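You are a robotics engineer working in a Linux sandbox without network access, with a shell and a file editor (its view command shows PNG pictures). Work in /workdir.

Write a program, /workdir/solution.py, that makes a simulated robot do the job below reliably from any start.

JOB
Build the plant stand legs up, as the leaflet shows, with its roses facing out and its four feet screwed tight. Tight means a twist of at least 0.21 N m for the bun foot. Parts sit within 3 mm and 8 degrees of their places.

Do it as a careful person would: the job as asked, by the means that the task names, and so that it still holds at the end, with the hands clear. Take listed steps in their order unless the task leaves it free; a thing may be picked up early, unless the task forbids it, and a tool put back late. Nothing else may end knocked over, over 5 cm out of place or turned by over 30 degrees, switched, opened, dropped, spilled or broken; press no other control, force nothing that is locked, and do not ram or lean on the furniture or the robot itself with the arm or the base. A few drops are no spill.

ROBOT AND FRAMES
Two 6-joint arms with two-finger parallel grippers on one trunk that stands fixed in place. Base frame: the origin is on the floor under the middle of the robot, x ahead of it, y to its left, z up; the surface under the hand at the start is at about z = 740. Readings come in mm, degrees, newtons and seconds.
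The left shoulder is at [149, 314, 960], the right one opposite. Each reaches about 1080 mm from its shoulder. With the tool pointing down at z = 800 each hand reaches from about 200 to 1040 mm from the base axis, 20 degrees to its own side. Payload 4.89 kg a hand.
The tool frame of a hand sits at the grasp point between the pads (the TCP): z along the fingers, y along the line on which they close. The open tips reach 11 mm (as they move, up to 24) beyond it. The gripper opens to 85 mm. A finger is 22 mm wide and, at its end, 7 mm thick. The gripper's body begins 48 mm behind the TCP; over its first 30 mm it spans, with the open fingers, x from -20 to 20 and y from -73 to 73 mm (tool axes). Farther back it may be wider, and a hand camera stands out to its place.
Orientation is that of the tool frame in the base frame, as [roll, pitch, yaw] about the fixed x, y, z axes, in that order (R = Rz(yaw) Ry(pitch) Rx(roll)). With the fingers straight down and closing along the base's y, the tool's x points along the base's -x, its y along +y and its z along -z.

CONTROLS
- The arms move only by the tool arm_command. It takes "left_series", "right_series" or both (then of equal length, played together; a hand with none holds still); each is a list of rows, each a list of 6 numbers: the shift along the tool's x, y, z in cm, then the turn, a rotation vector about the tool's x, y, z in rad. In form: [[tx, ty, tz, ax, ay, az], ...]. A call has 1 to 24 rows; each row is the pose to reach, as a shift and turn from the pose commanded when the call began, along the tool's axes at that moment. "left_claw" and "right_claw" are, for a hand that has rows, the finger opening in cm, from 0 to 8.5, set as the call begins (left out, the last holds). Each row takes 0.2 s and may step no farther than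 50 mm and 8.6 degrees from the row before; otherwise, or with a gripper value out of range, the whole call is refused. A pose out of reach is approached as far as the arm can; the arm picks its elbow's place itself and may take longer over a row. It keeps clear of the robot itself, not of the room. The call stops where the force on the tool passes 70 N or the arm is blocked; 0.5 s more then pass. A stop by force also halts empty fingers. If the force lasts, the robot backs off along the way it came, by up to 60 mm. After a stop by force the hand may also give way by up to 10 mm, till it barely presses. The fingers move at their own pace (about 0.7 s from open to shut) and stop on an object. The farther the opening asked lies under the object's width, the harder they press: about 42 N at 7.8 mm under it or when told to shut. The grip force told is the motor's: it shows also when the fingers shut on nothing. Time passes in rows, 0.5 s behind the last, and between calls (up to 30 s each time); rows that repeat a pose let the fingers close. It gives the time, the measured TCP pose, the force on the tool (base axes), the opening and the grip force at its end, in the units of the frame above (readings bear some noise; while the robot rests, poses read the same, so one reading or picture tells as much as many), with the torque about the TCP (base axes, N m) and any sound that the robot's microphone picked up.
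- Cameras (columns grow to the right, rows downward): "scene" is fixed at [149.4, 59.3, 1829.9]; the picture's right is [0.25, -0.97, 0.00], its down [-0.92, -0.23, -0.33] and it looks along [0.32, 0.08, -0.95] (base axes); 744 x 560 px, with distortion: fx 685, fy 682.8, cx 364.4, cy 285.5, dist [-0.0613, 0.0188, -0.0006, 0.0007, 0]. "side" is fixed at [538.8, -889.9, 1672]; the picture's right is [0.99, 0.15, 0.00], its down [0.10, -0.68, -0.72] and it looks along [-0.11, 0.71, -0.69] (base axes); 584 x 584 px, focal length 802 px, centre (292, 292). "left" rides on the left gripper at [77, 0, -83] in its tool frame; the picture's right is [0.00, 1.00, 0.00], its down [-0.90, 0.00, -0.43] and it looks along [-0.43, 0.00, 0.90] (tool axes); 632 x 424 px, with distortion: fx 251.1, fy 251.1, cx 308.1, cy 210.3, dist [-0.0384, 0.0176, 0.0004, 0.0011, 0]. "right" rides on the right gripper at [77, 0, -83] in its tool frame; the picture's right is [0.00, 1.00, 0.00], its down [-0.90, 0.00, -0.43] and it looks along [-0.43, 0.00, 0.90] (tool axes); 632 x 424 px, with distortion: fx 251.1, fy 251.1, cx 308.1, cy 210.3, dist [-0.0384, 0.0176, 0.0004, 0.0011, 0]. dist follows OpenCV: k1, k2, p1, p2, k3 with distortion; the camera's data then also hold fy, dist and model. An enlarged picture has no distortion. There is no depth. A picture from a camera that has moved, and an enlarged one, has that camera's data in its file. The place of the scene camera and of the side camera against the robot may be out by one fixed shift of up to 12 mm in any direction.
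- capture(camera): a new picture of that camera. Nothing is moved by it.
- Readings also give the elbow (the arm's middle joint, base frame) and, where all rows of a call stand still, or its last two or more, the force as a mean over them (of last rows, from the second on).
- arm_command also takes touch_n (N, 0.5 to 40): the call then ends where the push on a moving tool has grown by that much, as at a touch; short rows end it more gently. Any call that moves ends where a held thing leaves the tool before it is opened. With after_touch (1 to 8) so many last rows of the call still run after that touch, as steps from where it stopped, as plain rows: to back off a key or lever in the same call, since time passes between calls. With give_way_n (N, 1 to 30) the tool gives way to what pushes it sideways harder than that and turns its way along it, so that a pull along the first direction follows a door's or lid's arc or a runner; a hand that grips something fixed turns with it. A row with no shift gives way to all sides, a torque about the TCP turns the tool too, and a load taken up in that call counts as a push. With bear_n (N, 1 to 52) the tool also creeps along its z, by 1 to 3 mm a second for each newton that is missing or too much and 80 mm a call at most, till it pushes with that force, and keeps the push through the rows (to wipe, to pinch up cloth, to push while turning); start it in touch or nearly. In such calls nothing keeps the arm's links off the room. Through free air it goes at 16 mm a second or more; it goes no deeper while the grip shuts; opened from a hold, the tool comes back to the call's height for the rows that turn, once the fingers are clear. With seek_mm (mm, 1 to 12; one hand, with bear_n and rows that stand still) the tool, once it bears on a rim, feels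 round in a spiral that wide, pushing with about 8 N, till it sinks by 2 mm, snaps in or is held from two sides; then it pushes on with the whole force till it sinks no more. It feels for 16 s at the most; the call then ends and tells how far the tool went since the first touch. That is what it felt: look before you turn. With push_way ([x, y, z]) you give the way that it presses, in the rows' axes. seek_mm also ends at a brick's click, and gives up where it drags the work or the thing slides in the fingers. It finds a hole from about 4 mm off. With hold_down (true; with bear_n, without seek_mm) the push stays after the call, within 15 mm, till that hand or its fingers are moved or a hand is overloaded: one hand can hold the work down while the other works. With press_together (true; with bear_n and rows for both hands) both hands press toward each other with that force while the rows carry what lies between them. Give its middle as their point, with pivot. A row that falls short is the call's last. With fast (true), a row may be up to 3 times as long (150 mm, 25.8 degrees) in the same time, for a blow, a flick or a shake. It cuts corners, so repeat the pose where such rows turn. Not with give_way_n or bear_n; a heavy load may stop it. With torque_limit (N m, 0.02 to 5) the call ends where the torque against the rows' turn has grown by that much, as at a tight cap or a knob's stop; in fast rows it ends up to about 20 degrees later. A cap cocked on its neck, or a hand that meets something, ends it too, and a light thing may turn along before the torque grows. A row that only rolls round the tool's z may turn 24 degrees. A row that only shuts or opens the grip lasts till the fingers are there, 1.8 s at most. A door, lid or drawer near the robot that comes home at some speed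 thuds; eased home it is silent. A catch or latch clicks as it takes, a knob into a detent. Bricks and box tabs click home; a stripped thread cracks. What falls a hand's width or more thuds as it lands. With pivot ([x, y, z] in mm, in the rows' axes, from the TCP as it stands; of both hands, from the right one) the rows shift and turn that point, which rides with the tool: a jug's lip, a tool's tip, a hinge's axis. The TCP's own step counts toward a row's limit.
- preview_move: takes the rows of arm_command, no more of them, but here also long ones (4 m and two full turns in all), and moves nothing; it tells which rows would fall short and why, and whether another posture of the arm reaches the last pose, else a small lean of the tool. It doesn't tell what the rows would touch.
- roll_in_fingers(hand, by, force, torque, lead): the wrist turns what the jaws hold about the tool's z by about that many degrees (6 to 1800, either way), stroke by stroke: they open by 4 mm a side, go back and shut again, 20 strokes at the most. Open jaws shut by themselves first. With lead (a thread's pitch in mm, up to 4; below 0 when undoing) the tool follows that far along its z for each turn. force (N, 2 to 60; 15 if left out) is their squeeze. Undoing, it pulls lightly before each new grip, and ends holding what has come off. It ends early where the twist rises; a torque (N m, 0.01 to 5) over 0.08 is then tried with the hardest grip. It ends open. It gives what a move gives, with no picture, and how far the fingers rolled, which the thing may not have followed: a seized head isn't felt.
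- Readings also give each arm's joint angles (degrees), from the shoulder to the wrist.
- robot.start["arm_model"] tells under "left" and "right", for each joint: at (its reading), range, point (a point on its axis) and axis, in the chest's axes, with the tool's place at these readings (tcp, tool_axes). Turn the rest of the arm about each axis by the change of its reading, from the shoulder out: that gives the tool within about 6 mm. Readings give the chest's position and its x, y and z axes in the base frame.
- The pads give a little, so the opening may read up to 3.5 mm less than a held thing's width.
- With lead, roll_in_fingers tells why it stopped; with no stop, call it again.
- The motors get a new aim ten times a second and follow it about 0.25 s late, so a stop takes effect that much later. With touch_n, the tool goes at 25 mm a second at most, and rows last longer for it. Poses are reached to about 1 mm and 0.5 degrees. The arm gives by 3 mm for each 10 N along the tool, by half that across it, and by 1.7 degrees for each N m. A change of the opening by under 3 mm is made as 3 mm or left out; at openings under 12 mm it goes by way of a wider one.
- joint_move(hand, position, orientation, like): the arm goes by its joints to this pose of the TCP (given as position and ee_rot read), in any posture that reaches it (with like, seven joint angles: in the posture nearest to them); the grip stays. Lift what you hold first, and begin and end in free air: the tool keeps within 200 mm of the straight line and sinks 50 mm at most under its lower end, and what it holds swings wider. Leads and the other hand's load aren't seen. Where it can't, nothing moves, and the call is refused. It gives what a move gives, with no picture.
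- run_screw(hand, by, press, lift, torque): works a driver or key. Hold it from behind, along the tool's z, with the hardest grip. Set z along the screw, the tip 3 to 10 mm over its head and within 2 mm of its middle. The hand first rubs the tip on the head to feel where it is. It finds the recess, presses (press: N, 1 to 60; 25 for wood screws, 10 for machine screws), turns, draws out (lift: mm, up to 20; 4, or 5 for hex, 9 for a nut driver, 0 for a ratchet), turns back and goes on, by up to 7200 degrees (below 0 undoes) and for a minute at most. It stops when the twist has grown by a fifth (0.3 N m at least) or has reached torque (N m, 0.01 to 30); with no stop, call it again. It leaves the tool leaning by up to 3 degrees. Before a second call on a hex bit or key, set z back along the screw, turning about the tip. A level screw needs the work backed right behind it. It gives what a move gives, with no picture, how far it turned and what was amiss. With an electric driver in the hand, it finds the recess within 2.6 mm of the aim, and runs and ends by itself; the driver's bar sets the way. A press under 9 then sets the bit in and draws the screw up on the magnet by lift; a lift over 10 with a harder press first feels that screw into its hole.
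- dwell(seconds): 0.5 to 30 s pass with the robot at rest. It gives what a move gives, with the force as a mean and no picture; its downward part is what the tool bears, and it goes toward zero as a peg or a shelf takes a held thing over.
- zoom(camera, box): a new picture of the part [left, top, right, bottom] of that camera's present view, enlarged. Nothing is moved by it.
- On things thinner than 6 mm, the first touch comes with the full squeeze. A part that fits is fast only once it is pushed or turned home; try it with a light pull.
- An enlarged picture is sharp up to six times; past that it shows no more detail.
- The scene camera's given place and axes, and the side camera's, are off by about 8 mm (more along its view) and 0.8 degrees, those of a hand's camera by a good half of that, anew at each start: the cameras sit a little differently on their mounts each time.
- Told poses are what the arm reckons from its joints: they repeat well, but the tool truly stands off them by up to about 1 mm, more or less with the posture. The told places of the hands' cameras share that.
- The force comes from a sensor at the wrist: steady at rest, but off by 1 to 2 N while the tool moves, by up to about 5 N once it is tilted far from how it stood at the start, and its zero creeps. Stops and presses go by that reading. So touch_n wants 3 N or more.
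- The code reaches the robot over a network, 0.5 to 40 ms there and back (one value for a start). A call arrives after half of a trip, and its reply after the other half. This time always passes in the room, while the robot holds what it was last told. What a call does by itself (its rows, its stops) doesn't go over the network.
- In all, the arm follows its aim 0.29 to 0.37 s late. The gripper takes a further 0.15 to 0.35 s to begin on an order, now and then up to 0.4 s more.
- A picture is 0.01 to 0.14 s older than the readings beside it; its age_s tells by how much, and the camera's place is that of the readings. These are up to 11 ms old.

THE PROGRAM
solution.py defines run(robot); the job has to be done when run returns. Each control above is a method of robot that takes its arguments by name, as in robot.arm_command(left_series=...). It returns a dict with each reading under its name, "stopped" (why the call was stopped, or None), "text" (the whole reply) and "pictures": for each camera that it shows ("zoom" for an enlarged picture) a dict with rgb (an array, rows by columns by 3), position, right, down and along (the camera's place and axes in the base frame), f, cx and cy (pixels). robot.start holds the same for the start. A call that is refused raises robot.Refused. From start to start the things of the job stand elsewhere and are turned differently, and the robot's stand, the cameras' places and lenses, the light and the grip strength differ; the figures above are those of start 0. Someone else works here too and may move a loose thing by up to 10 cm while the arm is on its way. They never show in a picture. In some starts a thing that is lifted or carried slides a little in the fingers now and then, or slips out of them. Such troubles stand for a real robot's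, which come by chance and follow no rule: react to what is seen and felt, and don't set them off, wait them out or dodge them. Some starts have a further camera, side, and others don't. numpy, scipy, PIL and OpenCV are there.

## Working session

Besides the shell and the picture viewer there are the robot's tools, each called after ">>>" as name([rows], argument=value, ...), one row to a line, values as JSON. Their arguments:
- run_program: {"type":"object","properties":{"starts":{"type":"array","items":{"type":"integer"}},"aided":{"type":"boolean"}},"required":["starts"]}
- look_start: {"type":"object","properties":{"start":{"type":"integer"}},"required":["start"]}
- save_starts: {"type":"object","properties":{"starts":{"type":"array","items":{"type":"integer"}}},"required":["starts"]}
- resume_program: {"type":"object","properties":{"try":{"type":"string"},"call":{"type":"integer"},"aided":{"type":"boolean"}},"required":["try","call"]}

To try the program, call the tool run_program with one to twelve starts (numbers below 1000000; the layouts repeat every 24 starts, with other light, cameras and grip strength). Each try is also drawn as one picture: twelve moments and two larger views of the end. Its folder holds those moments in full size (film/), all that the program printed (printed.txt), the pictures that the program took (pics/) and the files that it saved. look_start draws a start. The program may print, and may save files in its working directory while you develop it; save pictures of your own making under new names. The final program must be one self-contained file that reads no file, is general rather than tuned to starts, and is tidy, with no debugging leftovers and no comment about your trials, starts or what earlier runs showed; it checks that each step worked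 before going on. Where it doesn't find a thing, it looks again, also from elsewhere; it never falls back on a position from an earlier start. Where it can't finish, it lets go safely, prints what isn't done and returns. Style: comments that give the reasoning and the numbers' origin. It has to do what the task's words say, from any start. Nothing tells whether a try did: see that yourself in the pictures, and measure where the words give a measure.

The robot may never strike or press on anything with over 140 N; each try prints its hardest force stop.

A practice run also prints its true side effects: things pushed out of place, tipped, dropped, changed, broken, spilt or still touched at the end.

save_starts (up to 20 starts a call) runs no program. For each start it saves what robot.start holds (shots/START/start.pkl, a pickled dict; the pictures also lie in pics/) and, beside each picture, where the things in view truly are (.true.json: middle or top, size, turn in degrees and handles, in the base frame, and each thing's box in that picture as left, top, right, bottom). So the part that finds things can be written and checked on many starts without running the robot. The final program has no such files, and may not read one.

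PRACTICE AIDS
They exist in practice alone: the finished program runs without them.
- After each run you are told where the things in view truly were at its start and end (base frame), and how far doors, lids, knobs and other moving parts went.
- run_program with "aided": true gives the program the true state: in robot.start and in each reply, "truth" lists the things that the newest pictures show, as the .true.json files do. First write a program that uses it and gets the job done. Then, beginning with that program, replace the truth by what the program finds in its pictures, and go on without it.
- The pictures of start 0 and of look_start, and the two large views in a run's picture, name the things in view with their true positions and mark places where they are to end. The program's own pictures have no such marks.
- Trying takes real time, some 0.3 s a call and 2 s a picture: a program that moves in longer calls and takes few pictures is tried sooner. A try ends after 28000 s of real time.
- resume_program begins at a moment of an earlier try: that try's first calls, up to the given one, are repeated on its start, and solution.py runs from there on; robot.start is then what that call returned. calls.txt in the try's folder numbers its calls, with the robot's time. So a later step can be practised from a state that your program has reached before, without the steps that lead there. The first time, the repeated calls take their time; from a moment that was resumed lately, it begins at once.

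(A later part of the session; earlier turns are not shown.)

```bash
cd /workdir; cat src/75_plan.py src/80_crew.py
```

```text
# ---------------------------------------------------------------- choosing how to grip

HOVER = 60.0        # the hand stops this far over a grip; it clears the pegs and every part's top
SIGHT = 45.0        # with a part this far over a rod, the hand's camera sees the tip past it
SPARE = 16.0        # the fingers open this much wider than the part
NO_ARM = np.array([[0, 0, -1e4, 0]])


def raised(T, height):
    return shift(z=height) @ T


class Hold:
    """A way to grip a part: the tool's pose in the part's frame, the width between the pads, a cost."""

    def __init__(self, tool, width, cost):
        self.tool, self.width, self.cost = tool, width, cost


def holds(width, frames, rows):
    """Each row gives x and z of the point between the fingertips, the hand's lean, and the cost."""
    return [Hold(frame @ hand_pose((x, 0, z), 0, lean) @ shift(z=-tip_reach(width)), width, cost)
            for x, z, lean, cost in rows for frame in frames]


def both_ways(*rows):
    return [(sign * x, z, sign * lean, cost) for x, z, lean, cost in rows for sign in (1, -1)]


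def turns(step):
    return [turn("z", a) for a in range(0, 360, step)]


# A block goes far down its rod, so the hand leans to let the rod pass between palm and camera, or behind the plug.
# An apron is taken off its middle, which puts the nearer rod's tip in the nook under the camera's stalk.
# A rail is taken beside its notch, the camera over one hole. The steep leans serve for far and fallen parts.
HOLDS = {
    BLOCKS: holds(32, turns(90), [(-4, 24, -20, 0), (-3, 18, 40, 4), (-5, 18, 55, 7), (5, 18, -60, 7), (0, 14, 0, 1),
                                  (-2, 15, 20, 2), (4, 16, -40, 3), (4, 24, -70, 9)] + both_ways((5, 27, 30, 8), (5, 26, 45, 9))),
    APRONS: holds(14, turns(180), [(22, 25, 0, 0), (0, 20, 0, 1), (-22, 20, 0, 2)] + both_ways(
        (-4, 20, 25, 3), (-8, 18, 45, 6), (42, 20, 0, 7), (38, 20, 25, 8), (35, 18, 45, 9), (35, 22, 62, 10))),
    LEGS: holds(27, [LEVEL], [(0, 57, 0, 0)] + both_ways((-6, 62, 20, 2), (-9, 62, 32, 3), (-12, 62, 45, 4), (-9, 66, 75, 9), *(
        (x, z + dz, lean, cost + abs(dz) / 7) for dz in (0, -20, 20) for x, z, lean, cost in
        ((-4, 58, 45, 5), (-6, 52, 60, 6), (-9, 45, 90, 3), (-6, 40, 120, 5), (-4, 34, 135, 6))))),
    RAILS: holds(20, [LEVEL, RAIL_FLIP], [(28, 2.5, 0, 0), (-28, 2.5, 0, 2)] + both_ways(
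        (24, 6.6, 25, 4), (-24, 6.6, 25, 4), (24, 9.8, 45, 8), (-24, 9.8, 45, 8), (55, 2.5, 0, 6), (55, 6.6, 25, 10))),
    FEET: holds(32, [LEVEL], [(0, 3.5, 0, 0)] + both_ways(
        (-2.6, 6, 20, 2), (-3.5, 8.3, 32, 3), (-4.5, 10.3, 45, 4), (-5, 12, 57, 6), (-5, 13, 66, 8), (-9, 13, 90, 4), (-4.5, 16, 135, 6))),
}
# Turns that leave each part as it was.
SAME = {BLOCKS: [LEVEL, shift(z=BLOCK_HEIGHT) @ turn("z", 90) @ FLIPPED], LEGS: turns(12), FEET: turns(12), RAILS: turns(180),
        APRONS: [LEVEL, shift(z=APRON_HEIGHT) @ turn("y", 180)]}


class Grip:
    """One hand at a part that has a given pose; `early` is how far above that pose it lets go."""

    def __init__(self, hand, hold, pose, cost, early=0.0):
        self.hand, self.hold, self.pose, self.cost, self.early = hand, hold, pose, cost, early
        self.tool = pose @ hold.tool


class Planner:
    """Chooses hands and grips for the site as it is now; each check is made once."""

    def __init__(self, rig, site):
        self.rig, self.site = rig, site
        self.known = {}

    def _strain(self, room, hold, tool, rise, sweep=(0,)):
        """The cost of coming straight down to a tool pose from that height; infinite where the hand would touch."""
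        poses = [raised(tool, h) @ turn("z", a) for h in np.linspace(0, rise, int(rise / 22) + 2) for a in sweep]
        Q = []
        for T in poses:
            Q.append(room.arm.solve(T))
            if Q[-1] is None:
                return np.inf
        Q = np.array(Q)
        gaps = room.gaps(Q[:1], hand_skin(hold.width), 8.0)[0]
        if gaps.min() > 0:
            gaps = np.minimum(gaps, room.gaps(Q, hand_skin(hold.width + SPARE), 8.0).min(0))
        # The wrist needs play for corrections; fingertips close over the bench are no fault.
        play = np.minimum(Q - room.arm.limits[:, 0], room.arm.limits[:, 1] - Q).min()
        return np.inf if gaps.min() <= 0 else 0.5 * np.sum(8 - gaps[1:]) + 0.3 * max(12 - play, 0) + 0.005 * abs(Q[0, 5])

    def _best(self, hand, hold, poses, without, rise, early=0.0, sweep=(0,)):
        """The cheapest of these poses for a hand to grip at, or None."""
        room = Room(self.rig.arms[hand], self.site.solids(*without), NO_ARM)
        shoulder = room.arm.base * room.arm.mirror
        grips = []
        # With the camera toward the shoulder the wrist is in the middle of its range; try those first.
        for pose in sorted(poses, key=lambda T: (T @ hold.tool)[:3, 0] @ unit(T[:3, 3] - shoulder)):
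            tool = raised(pose, early) @ hold.tool
            tilt = np.degrees(np.arccos(np.clip(-tool[2, 2], -1, 1)))
            strain = self._strain(room, hold, tool, rise - early, sweep) if tilt < 77 and abs(tool[2, 1]) < 0.3 else np.inf
            if strain < np.inf:
                grips.append(Grip(hand, hold, pose, 0.03 * tilt + strain + 0.2 * early, early))
                if strain < 1.5 * len(grips):
                    break
        return min(grips, key=lambda g: g.cost, default=None)

    def _once(self, key, work):
            self.known[key] = work()

    def on_bench(self, hand, hold, part, pose, *without):
        """A grip on a part that rests at this pose, or None."""
        return self._once((hand, hold, part, pose.tobytes(), without), lambda: self._best(
            hand, hold, [pose @ S for S in SAME[part.kind]], (part, *without), HOVER))

    def on_stand(self, hand, hold, kind, seat):
        """A grip with which a part goes to this seat, or None."""
        def work():
            pose = self.site.stand.pose @ seat
            poses, rise = [pose @ S for S in SAME[kind] if S[2, 2] > 0], ROD_TIP + SIGHT - seat_height(kind, seat)
            if kind is FEET:
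                # A foot is screwed on by the wrist, so the hand stays on its axis and needs room to swing.
                return self._best(hand, hold, poses, (), rise, 0.0, (0, -80, -40, 40, 80)) if hold.tool[2, 2] < -0.999 else None
            grips = (self._best(hand, hold, poses, (), rise, early) for early in ((0, 7, 14, 21) if kind in (BLOCKS, APRONS) else (0,)))
            return min(filter(None, itertools.islice(itertools.dropwhile(lambda g: g is None, grips), 2)), key=lambda g: g.cost, default=None)
        return self._once((hand, hold, seat.tobytes()), work)

    def finishes(self, hand, hold, kind, seats):
        grips = [(self.on_stand(hand, hold, kind, seat), seat) for seat in seats]
        return min((g for g in grips if g[0]), key=lambda g: g[0].cost, default=None)

    def direct(self, parts, seats, busy):
        """The cheapest way from the bench straight to a seat: (part, pick, put, seat), or None."""
        best, least = None, np.inf
        for hold, hand in itertools.product(sorted(HOLDS[parts[0].kind], key=lambda h: h.cost), HANDS):
            cost = hold.cost + 3 * (hand != busy)
            for part in parts:
                pick = cost < least and self.on_bench(hand, hold, part, part.pose)
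                put = pick and cost + pick.cost < least and self.finishes(hand, hold, part.kind, seats)
                if put and cost + pick.cost + put[0].cost < least:
                    best, least = (part, pick, *put), cost + pick.cost + put[0].cost
        return best

    def picks(self, part, *without):
        grips = [self.on_bench(hand, hold, part, part.pose, *without) for hold in HOLDS[part.kind] for hand in HANDS]
        return sorted(filter(None, grips), key=lambda g: g.cost + g.hold.cost)

    def resting_places(self, part, tilts):
        """Poses in which a part can be set down on the bare bench, the better places first."""
        for spot, tilt in itertools.product(self.site.free_spots(part)[:14], tilts):
            round_here = part.kind in (LEGS, FEET) and abs(tilt[2, 2]) > 0.9
            for yaw in [LEVEL] if round_here else turns(30):
                if self.site.has_room(part, spot @ yaw @ tilt):
                    yield spot @ yaw @ tilt

    def set_down(self, part, picks, tilts, useful):
        """A way to a place on the bench at which `useful` gives a cost: (part, pick, put, None), or None."""
        best, least, found = None, np.inf, 0
        for pose in self.resting_places(part, tilts):
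            for pick in picks[:6]:
                put = self.on_bench(pick.hand, pick.hold, part, pose)
                if put:
                    cost = pick.hold.cost + pick.cost + put.cost + useful(pose)
                    found += cost < np.inf
                    if cost < least:
                        best, least = (part, pick, put, None), cost
                    break
            if found >= 8:
                break
        return best

    def regrip(self, part, seats):
        """A move after which the part can go straight to a seat; else one that leaves it nearer to upright."""
        kind, picks = part.kind, self.picks(part)
        if not picks:
            return None
        ends = [(hold.cost + put[0].cost, hand, hold) for hold in HOLDS[kind] for hand in HANDS
                for put in [self.finishes(hand, hold, kind, seats)] if put]
        ends.sort(key=lambda end: end[0])

        def finishing(pose):
            return next((cost + grip.cost for cost, hand, hold in ends
                         for grip in [self.on_bench(hand, hold, part, pose)] if grip), np.inf)

        upright, as_it_is = kind.resting(seats[0]), kind.resting(part.pose)
        lying = [tilts[0] for tilts, _ in kind.rests if abs(tilts[0][2, 2]) < 0.5 and part.pose[2, 2] < -0.5]
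        for tilts in ([upright], [as_it_is], lying):
            plan = self.set_down(part, picks, tilts, finishing)
            if plan:
                return plan
        return self.set_down(part, picks, lying, lambda pose: 0.0)

    def make_room(self, part):
        """A move that takes away a loose neighbour which keeps the hands from a part."""
        for other in sorted(self.site.loose(*PARTS), key=lambda t: norm(t.middle - part.middle))[1:4]:
            if len(self.picks(part, other)) > len(self.picks(part)):
                plan = self.set_down(other, self.picks(other), [other.kind.resting(other.pose)],
                                     lambda pose: 0.0 if norm(pose[:3, 3] - part.middle) > 160 else np.inf)
                if plan:
                    return plan
        return None

    def next_move(self, parts, seats, busy):
        plans = itertools.chain([self.direct(parts, seats, busy)], (self.regrip(part, seats) for part in parts),
                                (self.make_room(part) for part in parts))
        return next(filter(None, plans), None)


# ---------------------------------------------------------------- the leaflet's steps
# Seats are poses in the top's frame.

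def seat_height(kind, seat):
    return apply(seat, kind.shape.hull)[:, 2].min()


def at_corners(z):
    return [turn("z", a) @ shift(-ROD_PITCH, -ROD_PITCH, z) for a in (0, 90, 180, 270)]


RAIL_SEAT = BOARD + BLOCK_HEIGHT + LEG_HEIGHT
# Each step gives the kind of part, the seats that it may take, and how many go on.
STEPS = [
    (BLOCKS, at_corners(BOARD), 4),
    (APRONS, [turn("z", a) @ shift(0, -ROD_PITCH, BOARD) for a in (0, 90, 180, 270)], 4),
    (LEGS, at_corners(BOARD + BLOCK_HEIGHT), 4),
    (RAILS, [turn("z", a) @ shift(z=RAIL_SEAT) for a in (45, 135)], 1),
    (RAILS, [turn("z", a) @ shift(z=RAIL_SEAT) @ RAIL_FLIP for a in (45, 135)], 1),
    (FEET, at_corners(RAIL_SEAT + RAIL_HEIGHT), 4),
]


# ---------------------------------------------------------------- getting about and looking

def other_hand(hand):
    return HANDS[hand == "left"]


class Crew:
    """Moves the two arms round the site and keeps the picture of it up to date."""

    def __init__(self, robot):
        self.rig = Rig(robot)
        self.site = Site(find_bench(self.rig.lenses["scene"]))
        eye, arms = self.rig.lenses["scene"].eye, self.rig.arms
        self.rests = {hand: rest_poses(arms[hand], arms[other_hand(hand)], self.site.bench, eye) for hand in HANDS}
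        self.parked = {hand: False for hand in HANDS}

    def _room(self, hand, other_arm):
        return Room(self.rig.arms[hand], self.site.solids(), other_arm)

    def _skin(self, hand, opening):
        skin = hand_skin(round(max(opening or 0, self.rig.opening(hand)) / 4) * 4)
        if hand in self.site.loads:
            # Leave room for the part to slide down in the fingers on the way.
            load = self.site.loads[hand]
            points = apply(load.seated, load.part.kind.skin)
            skin = np.vstack([skin, points, points - 15 * self.rig.pose(hand)[2, :3]])
        return skin

    def look(self, camera, T=None, bounds=None, border=8.0):
        """A new picture: the whole view, or enlarged round a box at pose T."""
        for hand, load in self.site.loads.items():
            load.part.pose = self.rig.pose(hand) @ load.seated
        return self.rig.look(camera, None if T is None else apply(T, corners(bounds + [[-border], [border]])))

    def park(self, hand, keep_off=NO_ARM):
        """Take an arm to its best resting pose that is clear of these balls."""
        room, skin = self._room(hand, self.rig.balls(other_hand(hand))), self._skin(hand, None)
        arm = self.rig.arms[hand]
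        free = ((T, q) for T, q in self.rests[hand]
                if ball_gap(arm.place(q)[1][:, 6:], keep_off)[0] > 40 and room.gaps(q[None], skin).min() >= 12)
        free = list(itertools.islice(free, 12))
        for thorough, (T, q) in itertools.chain(((False, rest) for rest in free), ((True, rest) for rest in free[:2])):
            way = room.route(self.rig.joints(hand), q, skin, thorough)
            if way:
                if apart(T, self.rig.pose(hand))[0] > 5:
                    self.rig.follow(hand, way, T)
                self.parked[hand] = True
                return
        raise Trouble(f"the {hand} arm finds no way to a resting pose")

    def travel(self, hand, goal, opening=None, below=0.0):
        """Take a hand to a pose; the other arm makes way, also for a descent by `below` from there."""
        other, arm, skin = other_hand(hand), self.rig.arms[hand], self._skin(hand, opening)
        if not self.parked[other]:
            self.park(other)
        q, lowest = arm.solve(goal), arm.solve(raised(goal, -below))
        way = q is not None and self._room(hand, NO_ARM).route(self.rig.joints(hand), q, skin)
        if not way:
            raise Trouble(f"the {hand} arm finds no way")
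        marks = way + [lowest] * (lowest is not None)
        swept = arm.place(np.vstack([np.linspace(a, b, 7) for a, b in zip(marks, marks[1:])]))[1][:, 6:].reshape(-1, 4)
        if ball_gap(self.rig.balls(other)[None], swept)[0] < 30:
            self.park(other, swept)
        self.parked[hand] = False
        self.rig.follow(hand, way, goal, opening)

    def viewpoints(self, hand, point, distances, leans):
        """Tool poses, free and in reach, from which the hand's camera looks at a point."""
        room, skin = self._room(hand, NO_ARM), hand_skin(85)
        poses = []
        for distance, lean, side in itertools.product(distances, leans, range(0, 360, 30)):
            T = hand_pose((0, 0, 0), side, lean)
            T = shift(*point - apply(T @ self.rig.seats[hand], [0, 0, distance])) @ T
            q = room.arm.solve(T)
            if q is not None and abs(q[5]) < 130 and room.gaps(q[None], skin).min() > 15:
                poses.append(T)
        return poses

    def _views_of_stand(self, hand):
        """Up to four pictures of the stand from sides as different as the arm can manage."""
        middle = self.site.stand.pose[:3, 3] + [0, 0, 60]
        poses = self.viewpoints(hand, middle, (330,), (-15, 0, 20))
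        if len(poses) < 6:
            poses += self.viewpoints(hand, middle, (330, 420, 520), (10, 30))
        chosen = sorted(poses, key=lambda T: apart(T, self.rig.pose(hand))[1])[:1]
        while len(chosen) < min(4, len(poses)):
            chosen.append(max(poses, key=lambda T: min(apart(T, U)[1] + apart(T, U)[0] / 20 for U in chosen)))
        views = []
        for T in sorted(chosen, key=lambda T: self.rig.arms[hand].solve(T)[5]):
            self.travel(hand, T, 85)
            views.append(self.look(hand, self.site.stand.pose, STAND.bounds, 35))
        return views

    def calibrate(self):
        """Find the top, and with it how the three cameras truly sit."""
        rig, site = self.rig, self.site
        for hand in HANDS[::-1]:
            self.park(hand)
        whole = rig.look("scene")
        site.bench = find_bench(whole)
        site.clutter = [(UNKNOWN, site.bench, 10.0)]
        site.things = [find_top(whole, site.bench)]
        if site.stand.support < TOP.least:
            raise Trouble("the stand's top is not to be seen")
        views = [self.look("scene", site.stand.pose, STAND.bounds, 20)]
        views += [view for hand in HANDS for view in self._views_of_stand(hand)]
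        height = TABLE_HEIGHT
        # The second round starts from the first one's mounts, and so takes in views that were fitted amiss.
        for reaches, least in (((32, 10, 4), 0.7), ((6,), 0.55)):
            seen = {}
            for view in views:
                T, view.slack = site.stand.pose, np.eye(4)
                for reach in reaches:
                    T, support = fit([view], STAND, T, spreads([15, 15, 8 if view is views[0] else 4], [0.5, 0.5, 1.5]), reach)
                if support > least:
                    seen[view] = T
            by_hand = [T for view, T in seen.items() if view.camera in HANDS]
            if len(by_hand) < 2:
                raise Trouble("the hands' cameras don't find the stand's top")
            # Start from one common pose of the top; what a view disagrees by goes over into its camera's mount.
            things = [[STAND, shift(*np.mean(by_hand, 0)[:2, 3], height) @ turn("z", heading(by_hand[0][:3, 0]))]]
            for view, T in seen.items():
                view.slack = inverse(view.pose) @ things[0][1] @ inverse(T) @ view.pose
            doubts = {view.camera: spreads([4 if view.camera in HANDS else 12] * 3, [0.6] * 3) for view in seen}
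            height = adjust_mounts(list(seen), things, rig.mounts, doubts, height)
            site.stand.pose = things[0][1]
        bench = raised(find_bench(whole), height - TABLE_HEIGHT)
        site.bench = fit([whole], BENCH, bench, lying_freedom(3, 0.3), 4, frame=bench @ shift(300, -400))[0]
        site.doubt = 0.0

    def find_stand_again(self, view):
        """Follow the stand if it has been moved."""
        site = self.site
        before = site.stand.pose
        for start in (lambda: before, lambda: find_top(view, site.bench).pose):
            T = start()
            yaw = heading(before[:3, 0])
            site.move_stand(shift(*T[:2, 3], before[2, 3]) @ turn("z", yaw + wrap(heading(T[:3, 0]) - yaw, 90)))
            T, support = fit([view], STAND, site.stand.pose, lying_freedom(5, 3), 8, site.screens(site.stand))
            if support > TOP.least:
                site.move_stand(T)
                return
        site.move_stand(before)

    def survey(self, tumbled):
        """Look over the bench from above, and with the hands' cameras where something is still missing."""
        site = self.site
        for hand in HANDS:
            self.park(hand)
        view = self.rig.mosaic(np.vstack([kit_area(site.bench), kit_area(site.bench, z=100)]))
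        self.find_stand_again(view)
        top = site.take_in(view, tumbled)
        site.seen, site.clutter = top.seen, find_clutter(top)
        if any(site.missing()[kind] for kind in PARTS):
            self.search()

    def search(self):
        """Look for missing parts with the hands' cameras, first where the scene camera doesn't see."""
        site, clutter = self.site, self.site.clutter
        cells = grid(np.array([130.0, 300.0, 470.0]), np.arange(-880.0, 0, 190)).reshape(-1, 3)
        unseen = cv2.blur(np.float32(~site.seen), (130, 130))[tuple(np.int32((cells[:, :2] - TopView.ORIGIN) / TopView.CELL).T)]
        points = apply(site.bench, cells[np.argsort(-np.round(unseen, 1), kind="stable")])
        # A missing part may stand anywhere, so keep over the height of a leg.
        site.clutter = clutter + [(Shape(hidden=[box(0, BENCH_DEPTH, -KIT_WIDTH, 0, 0, LEG_HEIGHT + 10)]), site.bench, 5.0)]
        try:
            for point in [site.stand.pose[:3, 3], *points]:
                if not any(site.missing()[kind] for kind in PARTS):
                    break
                options = [(hand, T) for hand in HANDS for T in self.viewpoints(hand, point, (340, 430), (-15, 5, 25))]
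                if options:
                    hand, T = min(options, key=lambda o: norm((o[1] @ self.rig.seats[o[0]])[:2, 3] - point[:2])
                                  + 60 * self.parked[o[0]] + 0.3 * apart(o[1], self.rig.pose(o[0]))[1])
                    self.travel(hand, T)
                    site.seen |= site.take_in(self.look(hand), True).seen
        finally:
            site.clutter = clutter
```

```bash
cd /workdir; cat src/85_work.py src/90_build.py; cat dev/build.py dev/brief.py
```

```text
# ---------------------------------------------------------------- picking up and putting down

class Handler(Crew):
    """Grips parts, keeps track of how they sit in the fingers, and lets them go."""

    def move(self, hand, goal, stride=25.0, **options):
        stopped = self.rig.glide(hand, goal, stride, **options)
        if stopped:
            raise Trouble(f"the {hand} hand stopped: {stopped}")

    def line_up(self, hand, goal):
        """Come down to a pose more exactly than one move does; gives the aim's offset, or None after a touch."""
        offset = np.eye(4)
        for attempt in range(4):
            if attempt:
                # The joints stick by up to a millimetre, so a small correction needs a fresh run-up.
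                self.move(hand, raised(goal, 7) @ offset)
            if self.rig.glide(hand, goal @ offset, 5.0, touch_n=6):
                return None
            miss = inverse(self.rig.pose(hand)) @ goal
            sideways = norm((goal[:3, 3] - self.rig.pose(hand)[:3, 3])[:2])
            if sideways + apart(LEVEL, miss)[1] < 0.4:
                break
            offset = offset @ blend(LEVEL, miss, 0.8)
        return offset

    def pick(self, part, grip):
        """Look at a part from close by, grip it and lift it; gives False if the grip has to be planned anew."""
        rig, site, hand, hold = self.rig, self.site, grip.hand, grip.hold
        self.travel(hand, raised(grip.tool, HOVER), hold.width + SPARE, HOVER)
        view = self.look(hand, part.pose, part.shape.bounds, 22)
        seen = examine(view, part.kind, part.pose, spreads([3, 3, 0.3], [0.2, 0.2, 3]), 6, site.screens(part))
        if seen.support < part.kind.least:
            site.things.remove(part)
            site.refuted.append(part)
            raise Trouble(f"the {part.kind.name} is no longer where it was")
        before, part.pose = part.pose, seen.pose
        if norm(apply(before, part.shape.middle) - part.middle) > 5 or apart(before, part.pose)[1] > 8:
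            return False
        tool = part.pose @ inverse(before) @ grip.tool
        self.move(hand, raised(tool, HOVER))
        self.move(hand, tool, 5.0, touch_n=7)
        # The fingers draw the part into their middle and square with their pads.
        miss = inverse(rig.pose(hand)) @ tool
        opening = rig.grip(hand, 0)
        if abs(opening + 1 - hold.width) > 5:
            rig.grip(hand, hold.width + SPARE)
            raise Trouble(f"the fingers shut to {opening:.0f} mm on the {part.kind.name}")
        site.loads[hand] = Load(part, hold, shift(miss[0, 3], 0, miss[2, 3]) @ inverse(hold.tool))
        self.move(hand, raised(tool, 24), 8.0)
        self.move(hand, raised(tool, HOVER), 18.0)
        return True

    def _look_at_held(self, hand, bounds, border):
        view = self.look(hand, self.rig.pose(hand) @ self.site.loads[hand].seated, bounds, border)
        view.cover_fingers(self.rig.opening(hand), 0.3)
        return view

    def sight_held(self, hand, closely=False):
        """Check how the part sits in the fingers; gives how far it has slid and tipped since the last look."""
        load, tool = self.site.loads[hand], self.rig.pose(hand)
        part, shape, before = load.part, load.part.shape, tool @ load.seated
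        views = [self._look_at_held(hand, shape.bounds, 14)]
        others = self.site.screens(part)
        proof, T = find_held(views[0], shape, before, others)
        if proof < 0.45:
            raise Trouble(f"the {part.kind.name} is not to be seen between the fingers")
        if closely:
            T = refit_held(views, shape, T, others, 1.0, 1.0, 2.5)[1]
            load.seated = inverse(tool) @ T
            # A long part fills the picture, so its two ends get enlarged ones of their own.
            for end in (0, 1) if part.kind in (APRONS, RAILS) else ():
                bounds = shape.bounds.copy()
                bounds[1 - end, 0] = 0.8 * bounds[end, 0]
                if views[0].clear(apply(T, corners(bounds))).any():
                    views.append(self._look_at_held(hand, bounds, 3))
            T = refit_held(views[1:] or views, shape, T, others, 1.0, 1.0, 1.5)[1]
        part.pose, load.seated = T, inverse(tool) @ T
        return norm(part.middle - apply(before, shape.middle)), apart(before, T)[1]

    def let_go(self, hand):
        load = self.site.loads.pop(hand)
        load.part.pose = self.rig.pose(hand) @ load.seated
        self.rig.grip(hand, load.hold.width + SPARE)

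    def set_down(self, part, grip):
        """Put the held part on the bench."""
        hand, load = grip.hand, self.site.loads[grip.hand]
        self.travel(hand, load.tool_for(raised(grip.pose, HOVER)), below=HOVER)
        self.sight_held(hand)
        tool = load.tool_for(grip.pose)
        self.move(hand, raised(tool, HOVER))
        if not self.rig.glide(hand, raised(tool, 6), 5.0, touch_n=7):
            self.rig.glide(hand, raised(tool, -2), 1.0, touch_n=4)
        self.let_go(hand)
        part.pose = grip.pose
        self.move(hand, raised(self.rig.aim[hand], HOVER), 18.0)


# ---------------------------------------------------------------- putting the stand together

class Builder(Handler):
    """Takes the parts from the bench to their seats."""

    def sight_stand(self, hand):
        """Follow small shifts of the stand, if enough of its top shows."""
        site = self.site
        view, others = self.look(hand), site.screens(site.stand)
        T, support = fit([view], STAND, site.stand.pose, lying_freedom(2, 0.7), 4, others)
        if support > 0.6 and len(Edges(view, STAND, T, 1.2, others).points) > 60:
            site.move_stand(T)

    def sight_built(self, hand, part, freedom, reach):
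        """Measure where a part sits on the stand; gives whether it was found."""
        site = self.site
        view = self.look(hand, part.pose, part.shape.bounds)
        T, support = fit([view], part.shape, part.pose, freedom, reach, site.screens(part))
        if support > part.kind.least:
            part.pose, part.place = T, inverse(site.stand.pose) @ T
        return support > part.kind.least

    def sight_tips(self, hand, rods):
        """The stand's pose as the tips of these rods show it."""
        site = self.site
        views, others = [], site.screens(site.stand)
        for rod in rods:
            T = site.stand.pose @ shift(*rod[:2], ROD_TIP)
            if self.rig.lens(hand).shows(T[:3, 3], 12):
                views.append(self.look(hand, T, box(-3, 3, -3, 3, -14, 0)))
        freedom = spreads([2, 2, 0.1], [0.02, 0.02, 0.5 * (len(views) > 1)])
        T, support = fit(views, TIPS, site.stand.pose, freedom, 4, others) if views else (None, 0.0)
        if support < 0.5:
            raise Trouble("the stand is no longer where it was")
        return T

    def blocks_at(self, seat):
        """The two blocks that take an apron at this seat."""
        ends = apply(seat, [[-ROD_PITCH, 0, 0], [ROD_PITCH, 0, 0]])
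        return [min(self.site.of(BLOCKS), key=lambda b: norm(b.seat[:3, 3] - end)) for end in ends]

    def sight_seat(self, hand, kind, seat):
        """The pose that a part takes at a seat, measured on the very rods or slots that it goes onto."""
        if kind is not APRONS:
            # A rail's far rod is behind the fingers; the two other rods tell where it must be.
            return self.sight_tips(hand, [T[:3, 3] for T in (at_corners(0) if kind is RAILS else [seat])]) @ seat
        blocks = self.blocks_at(seat)
        if not all([self.sight_built(hand, block, spreads([1, 1, 0.2], [0.1, 0.1, 4]), 3) for block in blocks]):
            raise Trouble("a corner block is no longer where it was")
        # The tongues reach into the slots from 16 to 12 mm off the rods.
        ends = [apply(block.pose, slot) for block, slot in zip(blocks, ([14, 0, 0], [0, 14, 0]))]
        T = self.site.stand.pose @ seat
        twist = heading(ends[1] - ends[0]) - heading(T[:3, 0])
        return shift(*np.mean(ends, 0)[:2], T[2, 3]) @ turn("z", twist) @ shift(*-T[:3, 3]) @ T

    def take_aim(self, hand, seat, spin, high):
        """Measure the held part and its seat from the same place, so that the camera's errors cancel."""
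        site, load = self.site, self.site.loads[hand]
        hover = load.tool_for(raised(site.stand.pose @ seat @ spin, high))
        # From right above, the part hides what it goes onto; stand a little to one side, toward the middle if possible.
        aside = sorted((hover @ shift(y=y) for y in (-40, 40)), key=lambda T: norm(T[:2, 3] - site.stand.pose[:2, 3]))
        room, skin = self._room(hand, NO_ARM), self._skin(hand, None)
        self.travel(hand, next((T for T in aside if room.gap_along([T], skin) > 0), hover), below=high)
        self.sight_held(hand, closely=True)
        self.sight_stand(hand)
        return self.sight_seat(hand, load.part.kind, seat) @ spin

    def release_height(self, hand, pose, high):
        """How far above its seat a part has to be let go, as it now sits in the fingers, for the hand to stay clear."""
        load = self.site.loads[hand]
        room, tool = self._room(hand, NO_ARM), load.tool_for(pose)
        for early in np.arange(0, 22, 3.5) if load.part.kind in (BLOCKS, APRONS) else (0,):
            way = [raised(tool, h) for h in np.linspace(early, high, 9)]
            if min(room.gap_along(way, hand_skin(load.hold.width + spare)) for spare in (0, SPARE)) > (1.5 if 0 < early < 14 else -1):
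                return early
        raise Trouble(f"the {load.part.kind.name} sits too badly in the fingers")

    def start_on(self, hand, pose, mouth, feel):
        """Bring a part down past the rods' tips or the slots' rims; gives whether it went in."""
        rig, load = self.rig, self.site.loads[hand]
        tool, kind = load.tool_for(pose), load.part.kind
        self.move(hand, raised(tool, rig.pose(hand)[2, 3] - tool[2, 3]))
        if kind is APRONS and rig.glide(hand, raised(tool, mouth + 35), 20.0):
            return False
        offset = self.line_up(hand, raised(tool, mouth + 5))
        if offset is None:
            return False
        stopped = rig.glide(hand, raised(tool, mouth - 8) @ offset, 1.5, touch_n=5)
        left = rig.pose(hand)[2, 3] - tool[2, 3] - mouth
        print("   mouth", feel, bool(stopped), round(left, 1), rig.force(hand), 100 * np.array(rig.reading[hand + "_torque"]))
        if left > -4 and feel:
            reply = rig.call("arm_command", **{hand + "_series": [[0] * 6] * 2}, bear_n=12, seek_mm=3,
                             push_way=(-rig.pose(hand)[2, :3]).tolist())
            rig.aim[hand] = rig.pose(hand)
            left = rig.pose(hand)[2, 3] - tool[2, 3] - mouth
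            print("   seek", round(left, 1), [l for l in reply["text"].split("\n") if "since" in l])
        # A long part that catches at its far end tips in the fingers before the force tells.
        return kind is FEET or left < -4 and (kind is not RAILS or self.sight_held(hand)[1] < 2)

    def put_on(self, part, grip, seat):
        """Thread the held part onto its rods, or into its slots, and let it down to its seat."""
        rig, site, hand, kind = self.rig, self.site, grip.hand, part.kind
        spin = inverse(site.stand.pose @ seat) @ grip.pose
        high = ROD_TIP + SIGHT - seat_height(kind, seat)
        mouth = BLOCK_HEIGHT if kind is APRONS else high - SIGHT
        for attempt in range(4):
            pose = self.take_aim(hand, seat, spin, high)
            early = self.release_height(hand, pose, high)
            if self.start_on(hand, pose, mouth, attempt > 0 and kind is not APRONS):
                break
            self.move(hand, raised(rig.aim[hand], pose[2, 3] + high - (rig.pose(hand) @ site.loads[hand].seated)[2, 3]), 18.0)
        else:
            raise Trouble(f"the {kind.name} doesn't go on")
        if kind is not FEET:
            self.lower(hand, pose, early)
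        else:
            load = site.loads[hand]
            def st(tag): print("   ", tag, (inverse(pose)@rig.pose(hand)@load.seated)[:3,3],rig.force(hand),100*np.array(rig.reading[hand+'_torque']),rig.opening(hand),rig.joints(hand)[5])
            st("mouth")
            rig.glide(hand, raised(rig.aim[hand], -8), 1.5, touch_n=4)
            st("touch")
            for _ in range(6):
                r = rig.call("roll_in_fingers", hand=hand, by=1800, force=20, torque=0.3, lead=1.0)
                rig.aim[hand] = rig.pose(hand)
                st('roll'); print(repr(r['stopped']),[k for k,v in r.items() if k not in rig.robot.start and k not in ('text','stopped')]); print('\n'.join(l for l in r['text'].split('\n') if not l.startswith(('left_','right_','chest'))))
                if r["stopped"]:
                    break
        self.let_go(hand)
        part.seat = part.place = seat
        site.move_stand(site.stand.pose)
        self.move(hand, raised(rig.aim[hand], high - early - 30), 18.0)
        self.sight_stand(hand)
        self.sight_built(hand, part, spreads([1, 1, 4], [0.2, 0.2, 4]), 10)

    def lower(self, hand, pose, early):
        """Let a part that has been started slide down till it is seated, or `early` short of that."""
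        rig, load = self.rig, self.site.loads[hand]

        def left():
            return (rig.pose(hand) @ load.seated)[2, 3] - pose[2, 3] - early

        for nudge in ring_marks(0, 0, 3, 1.0, 1, 7)[[0, 3, 6, 2, 5, 1, 4, 0], :3]:
            stopped = left() > 6 and rig.glide(hand, raised(rig.aim[hand], 4 - left()), 5.0, touch_n=14)
            stopped = stopped or rig.glide(hand, raised(rig.aim[hand], -left() - 2 * (early == 0)), 1.5, touch_n=6)
            print("   down", bool(stopped), round(left(), 1), rig.force(hand))
            if left() > 3 and load.part.kind is not APRONS:
                self.sight_held(hand)
            if left() < 3:
                return
            # A tip or an edge has caught inside; ease off and come down a little to one side.
            self.move(hand, shift(*nudge) @ rig.aim[hand])
        raise Trouble(f"the {load.part.kind.name} sticks above its seat")

    def recover(self):
        """Lift the hands clear, look over the bench anew, and put down what is still held."""
        rig, site = self.rig, self.site
        for hand in HANDS:
            if hand in site.loads and rig.grip(hand, 0) < site.loads[hand].hold.width - 7:
                site.things.remove(site.loads.pop(hand).part)
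            if not self.parked[hand]:
                lowest = apply(rig.pose(hand), self._skin(hand, None))[:, 2].min()
                near = norm(rig.pose(hand)[:2, 3] - site.stand.pose[:2, 3]) < 170
                rise = site.bench[2, 3] + (ROD_TIP + 25 if near else HOVER) - lowest
                if rise > 0:
                    rig.glide(hand, raised(rig.pose(hand), rise), 12.0)
        self.survey(True)
        for hand, load in list(site.loads.items()):
            part = load.part
            plan = Planner(rig, site).set_down(part, [Grip(hand, load.hold, part.pose, 0.0)], [part.kind.resting(load.origin)], lambda pose: 0.0)
            if not plan:
                raise Trouble(f"there is no room to put the {part.kind.name} down")
            self.set_down(part, plan[2])

    def advance(self, kind, seats):
        """Make one move toward filling one of these seats."""
        site = self.site
        if not site.loose(kind):
            raise Trouble(f"a {kind.name} is not to be found")
        busy = next((hand for hand in HANDS if not self.parked[hand]), None)
        plan = Planner(self.rig, site).next_move(site.loose(kind), seats, busy)
        if not plan:
            raise Trouble(f"no hand can get at a {kind.name}")
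        part, pick, put, seat = plan
        if self.pick(part, pick):
            if seat is None:
                self.set_down(part, put)
            else:
                self.put_on(part, put, seat)

    def next_step(self):
        """The first of the leaflet's steps that isn't finished: its kind of part and its free seats."""
        for kind, seats, count in STEPS:
            taken = [part.seat for part in self.site.built_in() if part.kind is kind]
            if sum(any(T is seat for seat in seats) for T in taken) < count:
                # The second rail goes across the first.
                return kind, [seat for seat in seats if not any(T[:3, 0] @ seat[:3, 0] > 0.9 for T in taken)]
        return None

    def build(self):
        troubles, upset = 0, False
        while step := self.next_step():
            try:
                if upset:
                    self.recover()
                upset = False
                self.advance(*step)
            except Trouble as trouble:
                print(trouble)
                troubles, upset = troubles + 1, True
                if troubles > 5:
                    raise
        for hand in HANDS:
            self.park(hand)


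def run(robot):
    try:
        builder = Builder(robot)
        builder.calibrate()
        builder.survey(False)
        builder.build()
    except Trouble as trouble:
        print("Not done:", trouble)
"""build.py            tidy file
build.py t          with trace
build.py t RUN N [hook.py]   resume from state N of that run"""
import sys,glob,os,base64,zlib
files=sorted(glob.glob('/workdir/src/*.py'))
s=''.join(open(f).read() for f in files)
a=sys.argv[1:]
if a:
    st=hook=''
    if len(a)>2:
        f=glob.glob(f'/workdir/runs/{a[1]}*/state{int(a[2]):04d}.pkl')[0]; print(f)
        st=base64.b64encode(zlib.compress(open(f,'rb').read())).decode()
    if len(a)>3: hook=open(a[3]).read()
    s+='\n\n'+open('/workdir/dev/state.py').read()+open('/workdir/dev/trace.py').read()+f'_RESUME={st!r}\n_HOOK={hook!r}\n'
open('/workdir/solution.py','w').write(s); compile(s,'solution.py','exec'); print(len(s.splitlines()),'lines')
import sys,glob,re
for d in sorted(glob.glob(f'/workdir/runs/{sys.argv[1]}*'),key=lambda d:int(d.split('start')[1])):
    print('==',d.split('/')[-1]); last=''
    for l in open(d+'/log.txt'):
        l=re.sub(r' +',' ',l.strip())
        if 'PICK' in l: last=' '.join(l.split()[1:2]+l.split()[3:]); continue
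        m=re.search(r'held ([\d.]+) \[(.*)\]',l)
        odd=any(k in l for k in ('TROUBLE','STOP','SOUND','set down','seek','Error','Not done','end cpu','mouth True','mouth False True','NOTE')) or ('survey' in l and '{}' not in l)
        if m: v=[abs(float(x)) for x in m[2].split()]; odd=float(m[1])<0.6 or max(v)>4
        m=re.search(r'down \w+ ([-\d.]+)',l)
        if m: odd=float(m[1])>2.5
        if odd:
            if last: print('  >',last); last=''
            print('   ',l[:170])
```

```bash
cd /workdir; cat dev/trace.py dev/state.py dev/lib.py dev/raw.py; ls runs/ | tail -30; nproc; free -g
```

```text
import time as _time, traceback as _tb
np.set_printoptions(suppress=True,precision=1,linewidth=200)
_t0=_time.time(); _N=[0]
_LOG=open('log.txt','w')
def print(*a,**k): import builtins; builtins.print(*a,file=_LOG,flush=True)
def _log(*a): print('%4.0f c%d'%(_time.time()-_t0,_N[0]),*a,flush=True)
_call=Rig.call
def _c(self,control,**k):
    _N[0]+=1; r=_call(self,control,**k)
    if r.get('stopped') and 'as much as was asked' not in r['stopped']: _log('STOP',r['stopped'][:200])
    for l in r['text'].split('\n'):
        if 'sound' in l or 'heard' in l: _log('SOUND',l[:150])
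    return r
Rig.call=_c
_quiet=[0,0]
_vi=View.__init__
def _v(self,camera,picture,mounts): _vi(self,camera,picture,mounts); self.raw=picture
View.__init__=_v
_look=Rig.look
def _l(self,*a,**k):
    _N[0]+=1; v=_look(self,*a,**k); v.n=_N[0]; return v
Rig.look=_l
_z=Rig.mosaic
def _zz(self,*a,**k):
    z=Rig._zoom
    def cnt(s,*a): _N[0]+=1; return z(s,*a)
    Rig._zoom=cnt
    try: v=_z(self,*a,**k)
    finally: Rig._zoom=z
    v.n=_N[0]; _keep(v,'mosaic'); return v
Rig.mosaic=_zz
def _keep(v,tag,**k):
    raw={a:b for a,b in v.raw.items() if a!='rgb'}; raw['open']=np.packbits(v.open)
    _pickle.dump(dict(jpg=cv2.imencode('.jpg',v.raw['rgb'],[cv2.IMWRITE_JPEG_QUALITY,97,cv2.IMWRITE_JPEG_SAMPLING_FACTOR,cv2.IMWRITE_JPEG_SAMPLING_FACTOR_444])[1],raw=raw,camera=v.camera,mounts=dict(v.mounts),tool=getattr(v,'tool',None),**k),open('v%04d_%s.pkl'%(getattr(v,'n',0),tag),'wb'))
def _dump(b,*then): _save((b,_N[0],then),'state%04d.pkl'%_N[0],b.rig.robot)
def _wrap(cls,name,before=None,after=None):
    f=getattr(cls,name)
    def g(self,*a,**k):
        x=before(self,*a,**k) if before else None
        r=f(self,*a,**k)
        if after: after(self,x,r,*a,**k)
        return r
    setattr(cls,name,g)
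_ti=Trouble.__init__
Trouble.__init__=lambda s,*a:(_ti(s,*a),_log('TROUBLE',*a))[0]
def _tw(T): t=to_twist(T); return np.r_[t[:3],np.degrees(t[3:])]
def _lean(h): return round(np.degrees(np.arctan2(-h.tool[2,0],-h.tool[2,2])))
_wrap(Crew,'calibrate',before=lambda s:_quiet.__setitem__(0,1),after=lambda s,x,r:_quiet.__setitem__(0,0) or _log('calibrated',*[_tw(m) for c,m in s.rig.mounts.items()],'stand',s.site.stand.pose[:3,3],round(heading(s.site.stand.pose[:3,0]),2)))
_wrap(Crew,'survey',after=lambda s,x,r,*a:_log('survey missing',{k.name:n for k,n in s.site.missing().items() if n},'clutter',len(s.site.clutter),*['%s%s'%(k.name.split()[-1][:3],[int(100*t.support) for t in s.site.loose(k)]) for k in (TOP,SHEET,PEGS,RACKS)+PARTS]))
_wrap(Builder,'advance',before=lambda s,*a:_dump(s))
_wrap(Builder,'recover',before=lambda s,*a:_dump(s,'recover'))
_wrap(Builder,'put_on',before=lambda s,*a:_dump(s,'put_on',*a))
_wrap(Builder,'pick',before=lambda s,p,g:_log('PICK',p.kind.name,p.middle.round(),g.hand,'lean',_lean(g.hold),'cost %.1f'%g.cost))
_wrap(Builder,'set_down',before=lambda s,p,g:_log('set down at',g.pose[:3,3].round()))
_fit=fit
def _name(shape): return next((n for n,v in globals().items() if v is shape),'?')
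def fit(views,shape,T,*a,**k):
    r=_fit(views,shape,T,*a,**k)
    if views[0].camera!='scene':
        name=_name(shape); F=shift(*apply(T,shape.middle))
        if not _quiet[0] and _quiet[-1]==0: _log('   fit',name,'%.2f'%r[1],_tw(inverse(F)@r[0]@inverse(T)@F))
        for v in views*(_quiet[-1]==0): _keep(v,name,T0=T,T=r[0],args=a[:2],others=[(_name(o[0]),o[1],o[2]) for o in (a[2] if len(a)>2 else k.get('others',()))],frame=a[3] if len(a)>3 else k.get('frame'))
    return r
_fh=find_held
def find_held(view,shape,T,others):
    _quiet[1]=1
    try: r=_fh(view,shape,T,others)
    finally: _quiet[1]=0
    pads=view.tool@shift(z=12); _log('   held %.2f'%r[0],_tw(inverse(pads)@r[1]@inverse(T)@pads)[[0,1,2,4]])
    _keep(view,_name(shape)+'.h',T0=T,T=r[1],others=[(_name(o[0]),o[1],o[2]) for o in others])
    return r
_run=run
def run(robot):
    try:
        if _RESUME:
            Site.refuted=[]
            import base64,zlib
            b,_N[0],then=_load(zlib.decompress(base64.b64decode(_RESUME)),robot)
            if _HOOK: globals().update(b=b,then=then); exec(_HOOK,globals())
            else:
                if then: getattr(b,then[0])(*then[1:])
                b.build()
        else: _run(robot)
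    except Exception: print(_tb.format_exc()[-1500:])
    _log('end cpu %.0f'%_time.process_time())
import pickle as _pickle, io as _io
def _names():
    m={}
    for n,v in list(globals().items()):
        if not n.startswith('_') and (isinstance(v,(Kind,Shape)) or isinstance(v,type) and v.__module__==Kind.__module__): m[id(v)]=n
    for k,hs in HOLDS.items():
        for i,h in enumerate(hs): m[id(h)]='HOLDS[%s][%d]'%(m[id(k)],i)
    for i,st in enumerate(STEPS):
        for j,s in enumerate(st[1]): m[id(s)]='STEPS[%d][1][%d]'%(i,j)
    return m
def _save(obj,name,robot=None):
    m=_names()
    class P(_pickle.Pickler):
        def persistent_id(s,o):
            if o is robot and o is not None: return 'ROBOT'
            if isinstance(o,np.ndarray) and o.ndim==3 and o.nbytes>300000: return 'np.zeros(%r,np.%s)'%(o.shape,o.dtype)
            return m.get(id(o))
    P(open(name,'wb')).dump(obj)
def _load(data,robot=None):
    class U(_pickle.Unpickler):
        def persistent_load(s,p): return robot if p=='ROBOT' else eval(p,globals())
    return U(_io.BytesIO(data)).load()
import glob,os,sys,pickle,time,json
def source(upto='99'):
    return ''.join(open(f).read() for f in sorted(glob.glob('/workdir/src/*.py')) if os.path.basename(f)[:2]<=upto)
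exec(compile(source(),'all','exec'))
open('/tmp/all.py','w').write(source())
from PIL import Image, ImageDraw
def overlay(view,items,scale=1,others=()):
    im=Image.fromarray(np.clip(view.rgb,0,255).astype(np.uint8)); im=im.resize((int(im.width*scale),int(im.height*scale)),Image.BICUBIC); d=ImageDraw.Draw(im)
    for shape,T in items:
        e=Edges(view,shape,T,1.2,others); off,cl=e.nearest(0.4)
        ok=(np.abs(off)<np.maximum(.55,.8*e.pixel))&(cl>0)
        for (u,v),o in zip((view.project(e.points)+.5)*scale,ok): d.ellipse([u-1,v-1,u+.5,v+.5],fill=(0,200,0) if o else (255,0,0))
    return im
def mont(ims,cols,path='/workdir/pics/m.png',labels=None):
    w=max(i.width for i in ims); h=max(i.height for i in ims)
    M=Image.new('RGB',(w*cols,h*((len(ims)+cols-1)//cols)))
    for k,i in enumerate(ims):
        if labels: ImageDraw.Draw(i).text((3,3),str(labels[k]),fill=(255,0,0))
        M.paste(i,((k%cols)*w,(k//cols)*h))
    M.save(path)
def plane(view,T,ra,rb,s,grid=10,ax=(0,1)):
    A,B=np.meshgrid(np.arange(ra[0],ra[1],1/s)+.5/s,np.arange(rb[0],rb[1],1/s)+.5/s); X=np.zeros(A.shape+(3,)); X[...,ax[0]]=A; X[...,ax[1]]=B
    im=Image.fromarray(np.clip(view.colours(apply(T,X)),0,255).astype(np.uint8)); d=ImageDraw.Draw(im,'RGBA')
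    for x in np.arange(np.ceil(ra[0]/grid)*grid,ra[1],grid):
        d.line([((x-ra[0])*s,0),((x-ra[0])*s,im.height)],fill=(255,0,0,70)); d.text(((x-ra[0])*s+1,1),'%g'%x,fill=(255,0,0))
    for y in np.arange(np.ceil(rb[0]/grid)*grid,rb[1],grid):
        d.line([(0,(y-rb[0])*s),(im.width,(y-rb[0])*s)],fill=(255,0,0,70)); d.text((1,(y-rb[0])*s+1),'%g'%y,fill=(255,0,0))
    return im
np.set_printoptions(suppress=True,precision=2,linewidth=160)
from scipy.spatial import cKDTree
def dimfit(groups,make,P,free,poses,mounts,cams=(),spreadseq=(1.0,.7,.5,.4,.3,.3,.3),zfree=.3,others=(),tilt=1e-6):
    """groups: list of (views sharing one slack, [pose index...]); make(**P)->Shape"""
    P=dict(P); nv=len(groups); cams=list(cams)
    iD=0; iC=len(free); iV=iC+6*len(cams); iT=iV+6*nv; N=iT+6*len(poses)
    doubt=np.r_[[2.]*len(free),np.tile(spreads([5]*3,[1]*3),len(cams)),np.tile(spreads([.2]*3,[.03]*3),nv),np.tile(spreads([20,20,zfree],[tilt,tilt,20]),len(poses))]
    total=np.zeros(N)
    for sp in spreadseq:
        S=make(**P); Sd=[make(**{**P,k:P[k]+.01}) for k in free]
        H=np.diag(doubt**-2); g=-total/doubt**2; res=[]
        for gi,(vs,idx) in enumerate(groups):
            for v in vs:
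                for j in idx:
                    T=poses[j]; e=Edges(v,S,T,2.5*sp,others)
                    if not len(e.points): continue
                    o,w=e.equations(sp); J=np.zeros((len(o),N)); eye=apply(inverse(T),v.eye)
                    for k,s in enumerate(Sd):
                        q=apply(T,s.lines(eye)[0]); d,i=cKDTree(q).query(e.points); J[:,k]=np.where(d<.05,np.sum((q[i]-e.points)*e.across,1)/.01,0)
                    J[:,iV+6*gi:iV+6*gi+6]=-e.slopes(v.pose)
                    if v.camera in cams: k=iC+6*cams.index(v.camera); J[:,k:k+6]=-e.slopes(v.pose)
                    J[:,iT+6*j:iT+6*j+6]=e.slopes(shift(*T[:3,3]))
                    H+=J.T@(J*w[:,None]); g+=J.T@(o*w); res+=list(o[w>1])
        st=np.linalg.solve(H,g); total+=st
        for k,n in enumerate(free): P[n]+=st[k]
        for k,c in enumerate(cams): mounts[c]=mounts[c]@from_twist(st[iC+6*k:iC+6*k+6])
        for gi,(vs,idx) in enumerate(groups):
            for v in vs: v.slack=v.slack@from_twist(st[iV+6*gi:iV+6*gi+6])
        for j in range(len(poses)):
            F=shift(*poses[j][:3,3]); poses[j]=F@from_twist(st[iT+6*j:iT+6*j+6])@inverse(F)@poses[j]
    sd=np.sqrt(np.diag(np.linalg.inv(H)))
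    print({k:'%.2f+-%.2f'%(P[k],sd[i]) for i,k in enumerate(free)},'rms %.3f'%np.std(res),len(res))
    return P
def mosaics():
    out={}
    for f in sorted(glob.glob('/workdir/runs/*/mosaic.pkl')):
        out[int(f.split('start')[1].split('/')[0])]=f
    return dict(sorted(out.items()))
def truth(s):
    f=glob.glob(f'/workdir/shots/{s%24}/pics/*scene*.true.json')
    return json.load(open(f[0]))['things'] if f else []
class Fake:
    def __init__(s,st): s.start=st
def rig_for(s,reading=None):
    rig=Rig(Fake(pickle.load(open(f'/workdir/shots/{s%24}/start.pkl','rb'))))
    if reading: rig.reading.update(reading)
    return rig
def load_mosaic(s):
    d=pickle.load(open(mosaics()[s],'rb')); rig=rig_for(s,d['reading']); m=d['mosaic']
    if 'open' not in m: m['open']=cv2.erode((m['rgb'].max(-1)>0).astype(np.uint8),np.ones((9,9),np.uint8))
    return rig,rig._view('scene',d['scene']),rig._view('scene',m)
def load_view(f):
    d=pickle.load(open(f,'rb')); raw=dict(d['raw']); raw['rgb']=cv2.imdecode(d['jpg'],1); h,w=raw['rgb'].shape[:2]
    raw['open']=np.unpackbits(raw['open'])[:h*w].reshape(h,w); v=View(d['camera'],raw,d['mounts']); v.tool=d['tool']; v.d=d
    if 'others' in d: v.others=[(globals()[n],T,m) for n,T,m in d['others']]
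    return v
def load_site(f):
    d=pickle.load(open(f,'rb')); s=int(f.split('start')[1].split('/')[0].split('_')[0]); rig=rig_for(s,d['reading']); rig.mounts.update(d['mounts'])
    site=Site(d['bench']); site.doubt=0; site.seen=d['seen']; site.clutter=[(Shape(hidden=b),T,m) for b,T,m in d['clutter']]
    K={k.name:k for k in (TOP,PEGS,RACKS,SHEET)+PARTS}
    for n,T,seat,sup in d['things']: t=Thing(K[n],T,sup); t.seat=seat; site.things.append(t)
    return rig,site
def show(files,cols=3,scale=1,path='/workdir/pics/m.png'):
    """fit files; those of one picture are drawn together"""
    by={}
    for f in files: by.setdefault(f.rsplit('_',1)[0],[]).append(f)
    ims=[]
    for k,fs in by.items():
        vs=[load_view(f) for f in fs]; ims.append(overlay(vs[0],[(globals()[f.rsplit('_',1)[1][:-4].split('.')[0]],v.d['T']) for f,v in zip(fs,vs) if 'T' in v.d],scale))
    mont(ims,cols,path,labels=[k.split('/')[-1] for k in by])
exec(open('/workdir/dev/state.py').read())
def state(run,n=None):
    fs=sorted(glob.glob(f'/workdir/runs/{run}*/state*.pkl')); f=fs[0] if n is None else fs[-1] if n<0 else [f for f in fs if int(f[-8:-4])<=n][-1]
    return _load(open(f,'rb').read())[0]
"""raw.py RUN:n[,n..] ... [xS] [cN] [o]  plain pictures (o: with the fitted lines)"""
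import sys; sys.path.insert(0,'/workdir/dev')
from lib import *
ims=[];labels=[]; sc=1; cols=3; ov='o' in sys.argv
for a in sys.argv[1:]:
    if a[0]=='x': sc=float(a[1:])
    elif a[0]=='c': cols=int(a[1:])
for a in sys.argv[1:]:
    if ':' not in a: continue
    r,ns=a.split(':'); run=glob.glob(f'/workdir/runs/{r.split("_")[0]}_start{r.split("_")[1]}')[0]
    for n in ns.split(','):
        fs=sorted(glob.glob(f'{run}/v{int(n):04d}*.pkl'))
        if not fs: print('none',r,n); continue
        v=load_view(fs[0]); name=fs[0].rsplit('_',1)[1][:-4].split('.')[0]
        if name=='mosaic':
            im=Image.fromarray(np.uint8(v.rgb)); im.thumbnail((int(632*sc),int(424*sc)),Image.LANCZOS)
        else: im=overlay(v,[(globals()[name],v.d['T'])] if ov else [],sc,getattr(v,'others',()))
        ims.append(im); labels.append(f'{r}:{n}')
mont(ims,min(cols,len(ims)),labels=labels)
007_start14
008_start14
009_start0
009_start1
009_start17
009_start5
010_start0
010_start10
010_start19
010_start21
010_start23
010_start4
010_start6
010_start8
011_start5
012_start5
013_start5
014_start5
015_start5
016_start5
017_start5
018_start5
019_start5
020_start5
021_start11
021_start12
021_start19
021_start2
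021_start3
021_start9
2
               total        used        free      shared  buff/cache   available
Mem:               3           0           3           0           0           3
Swap:              0           0           0
```

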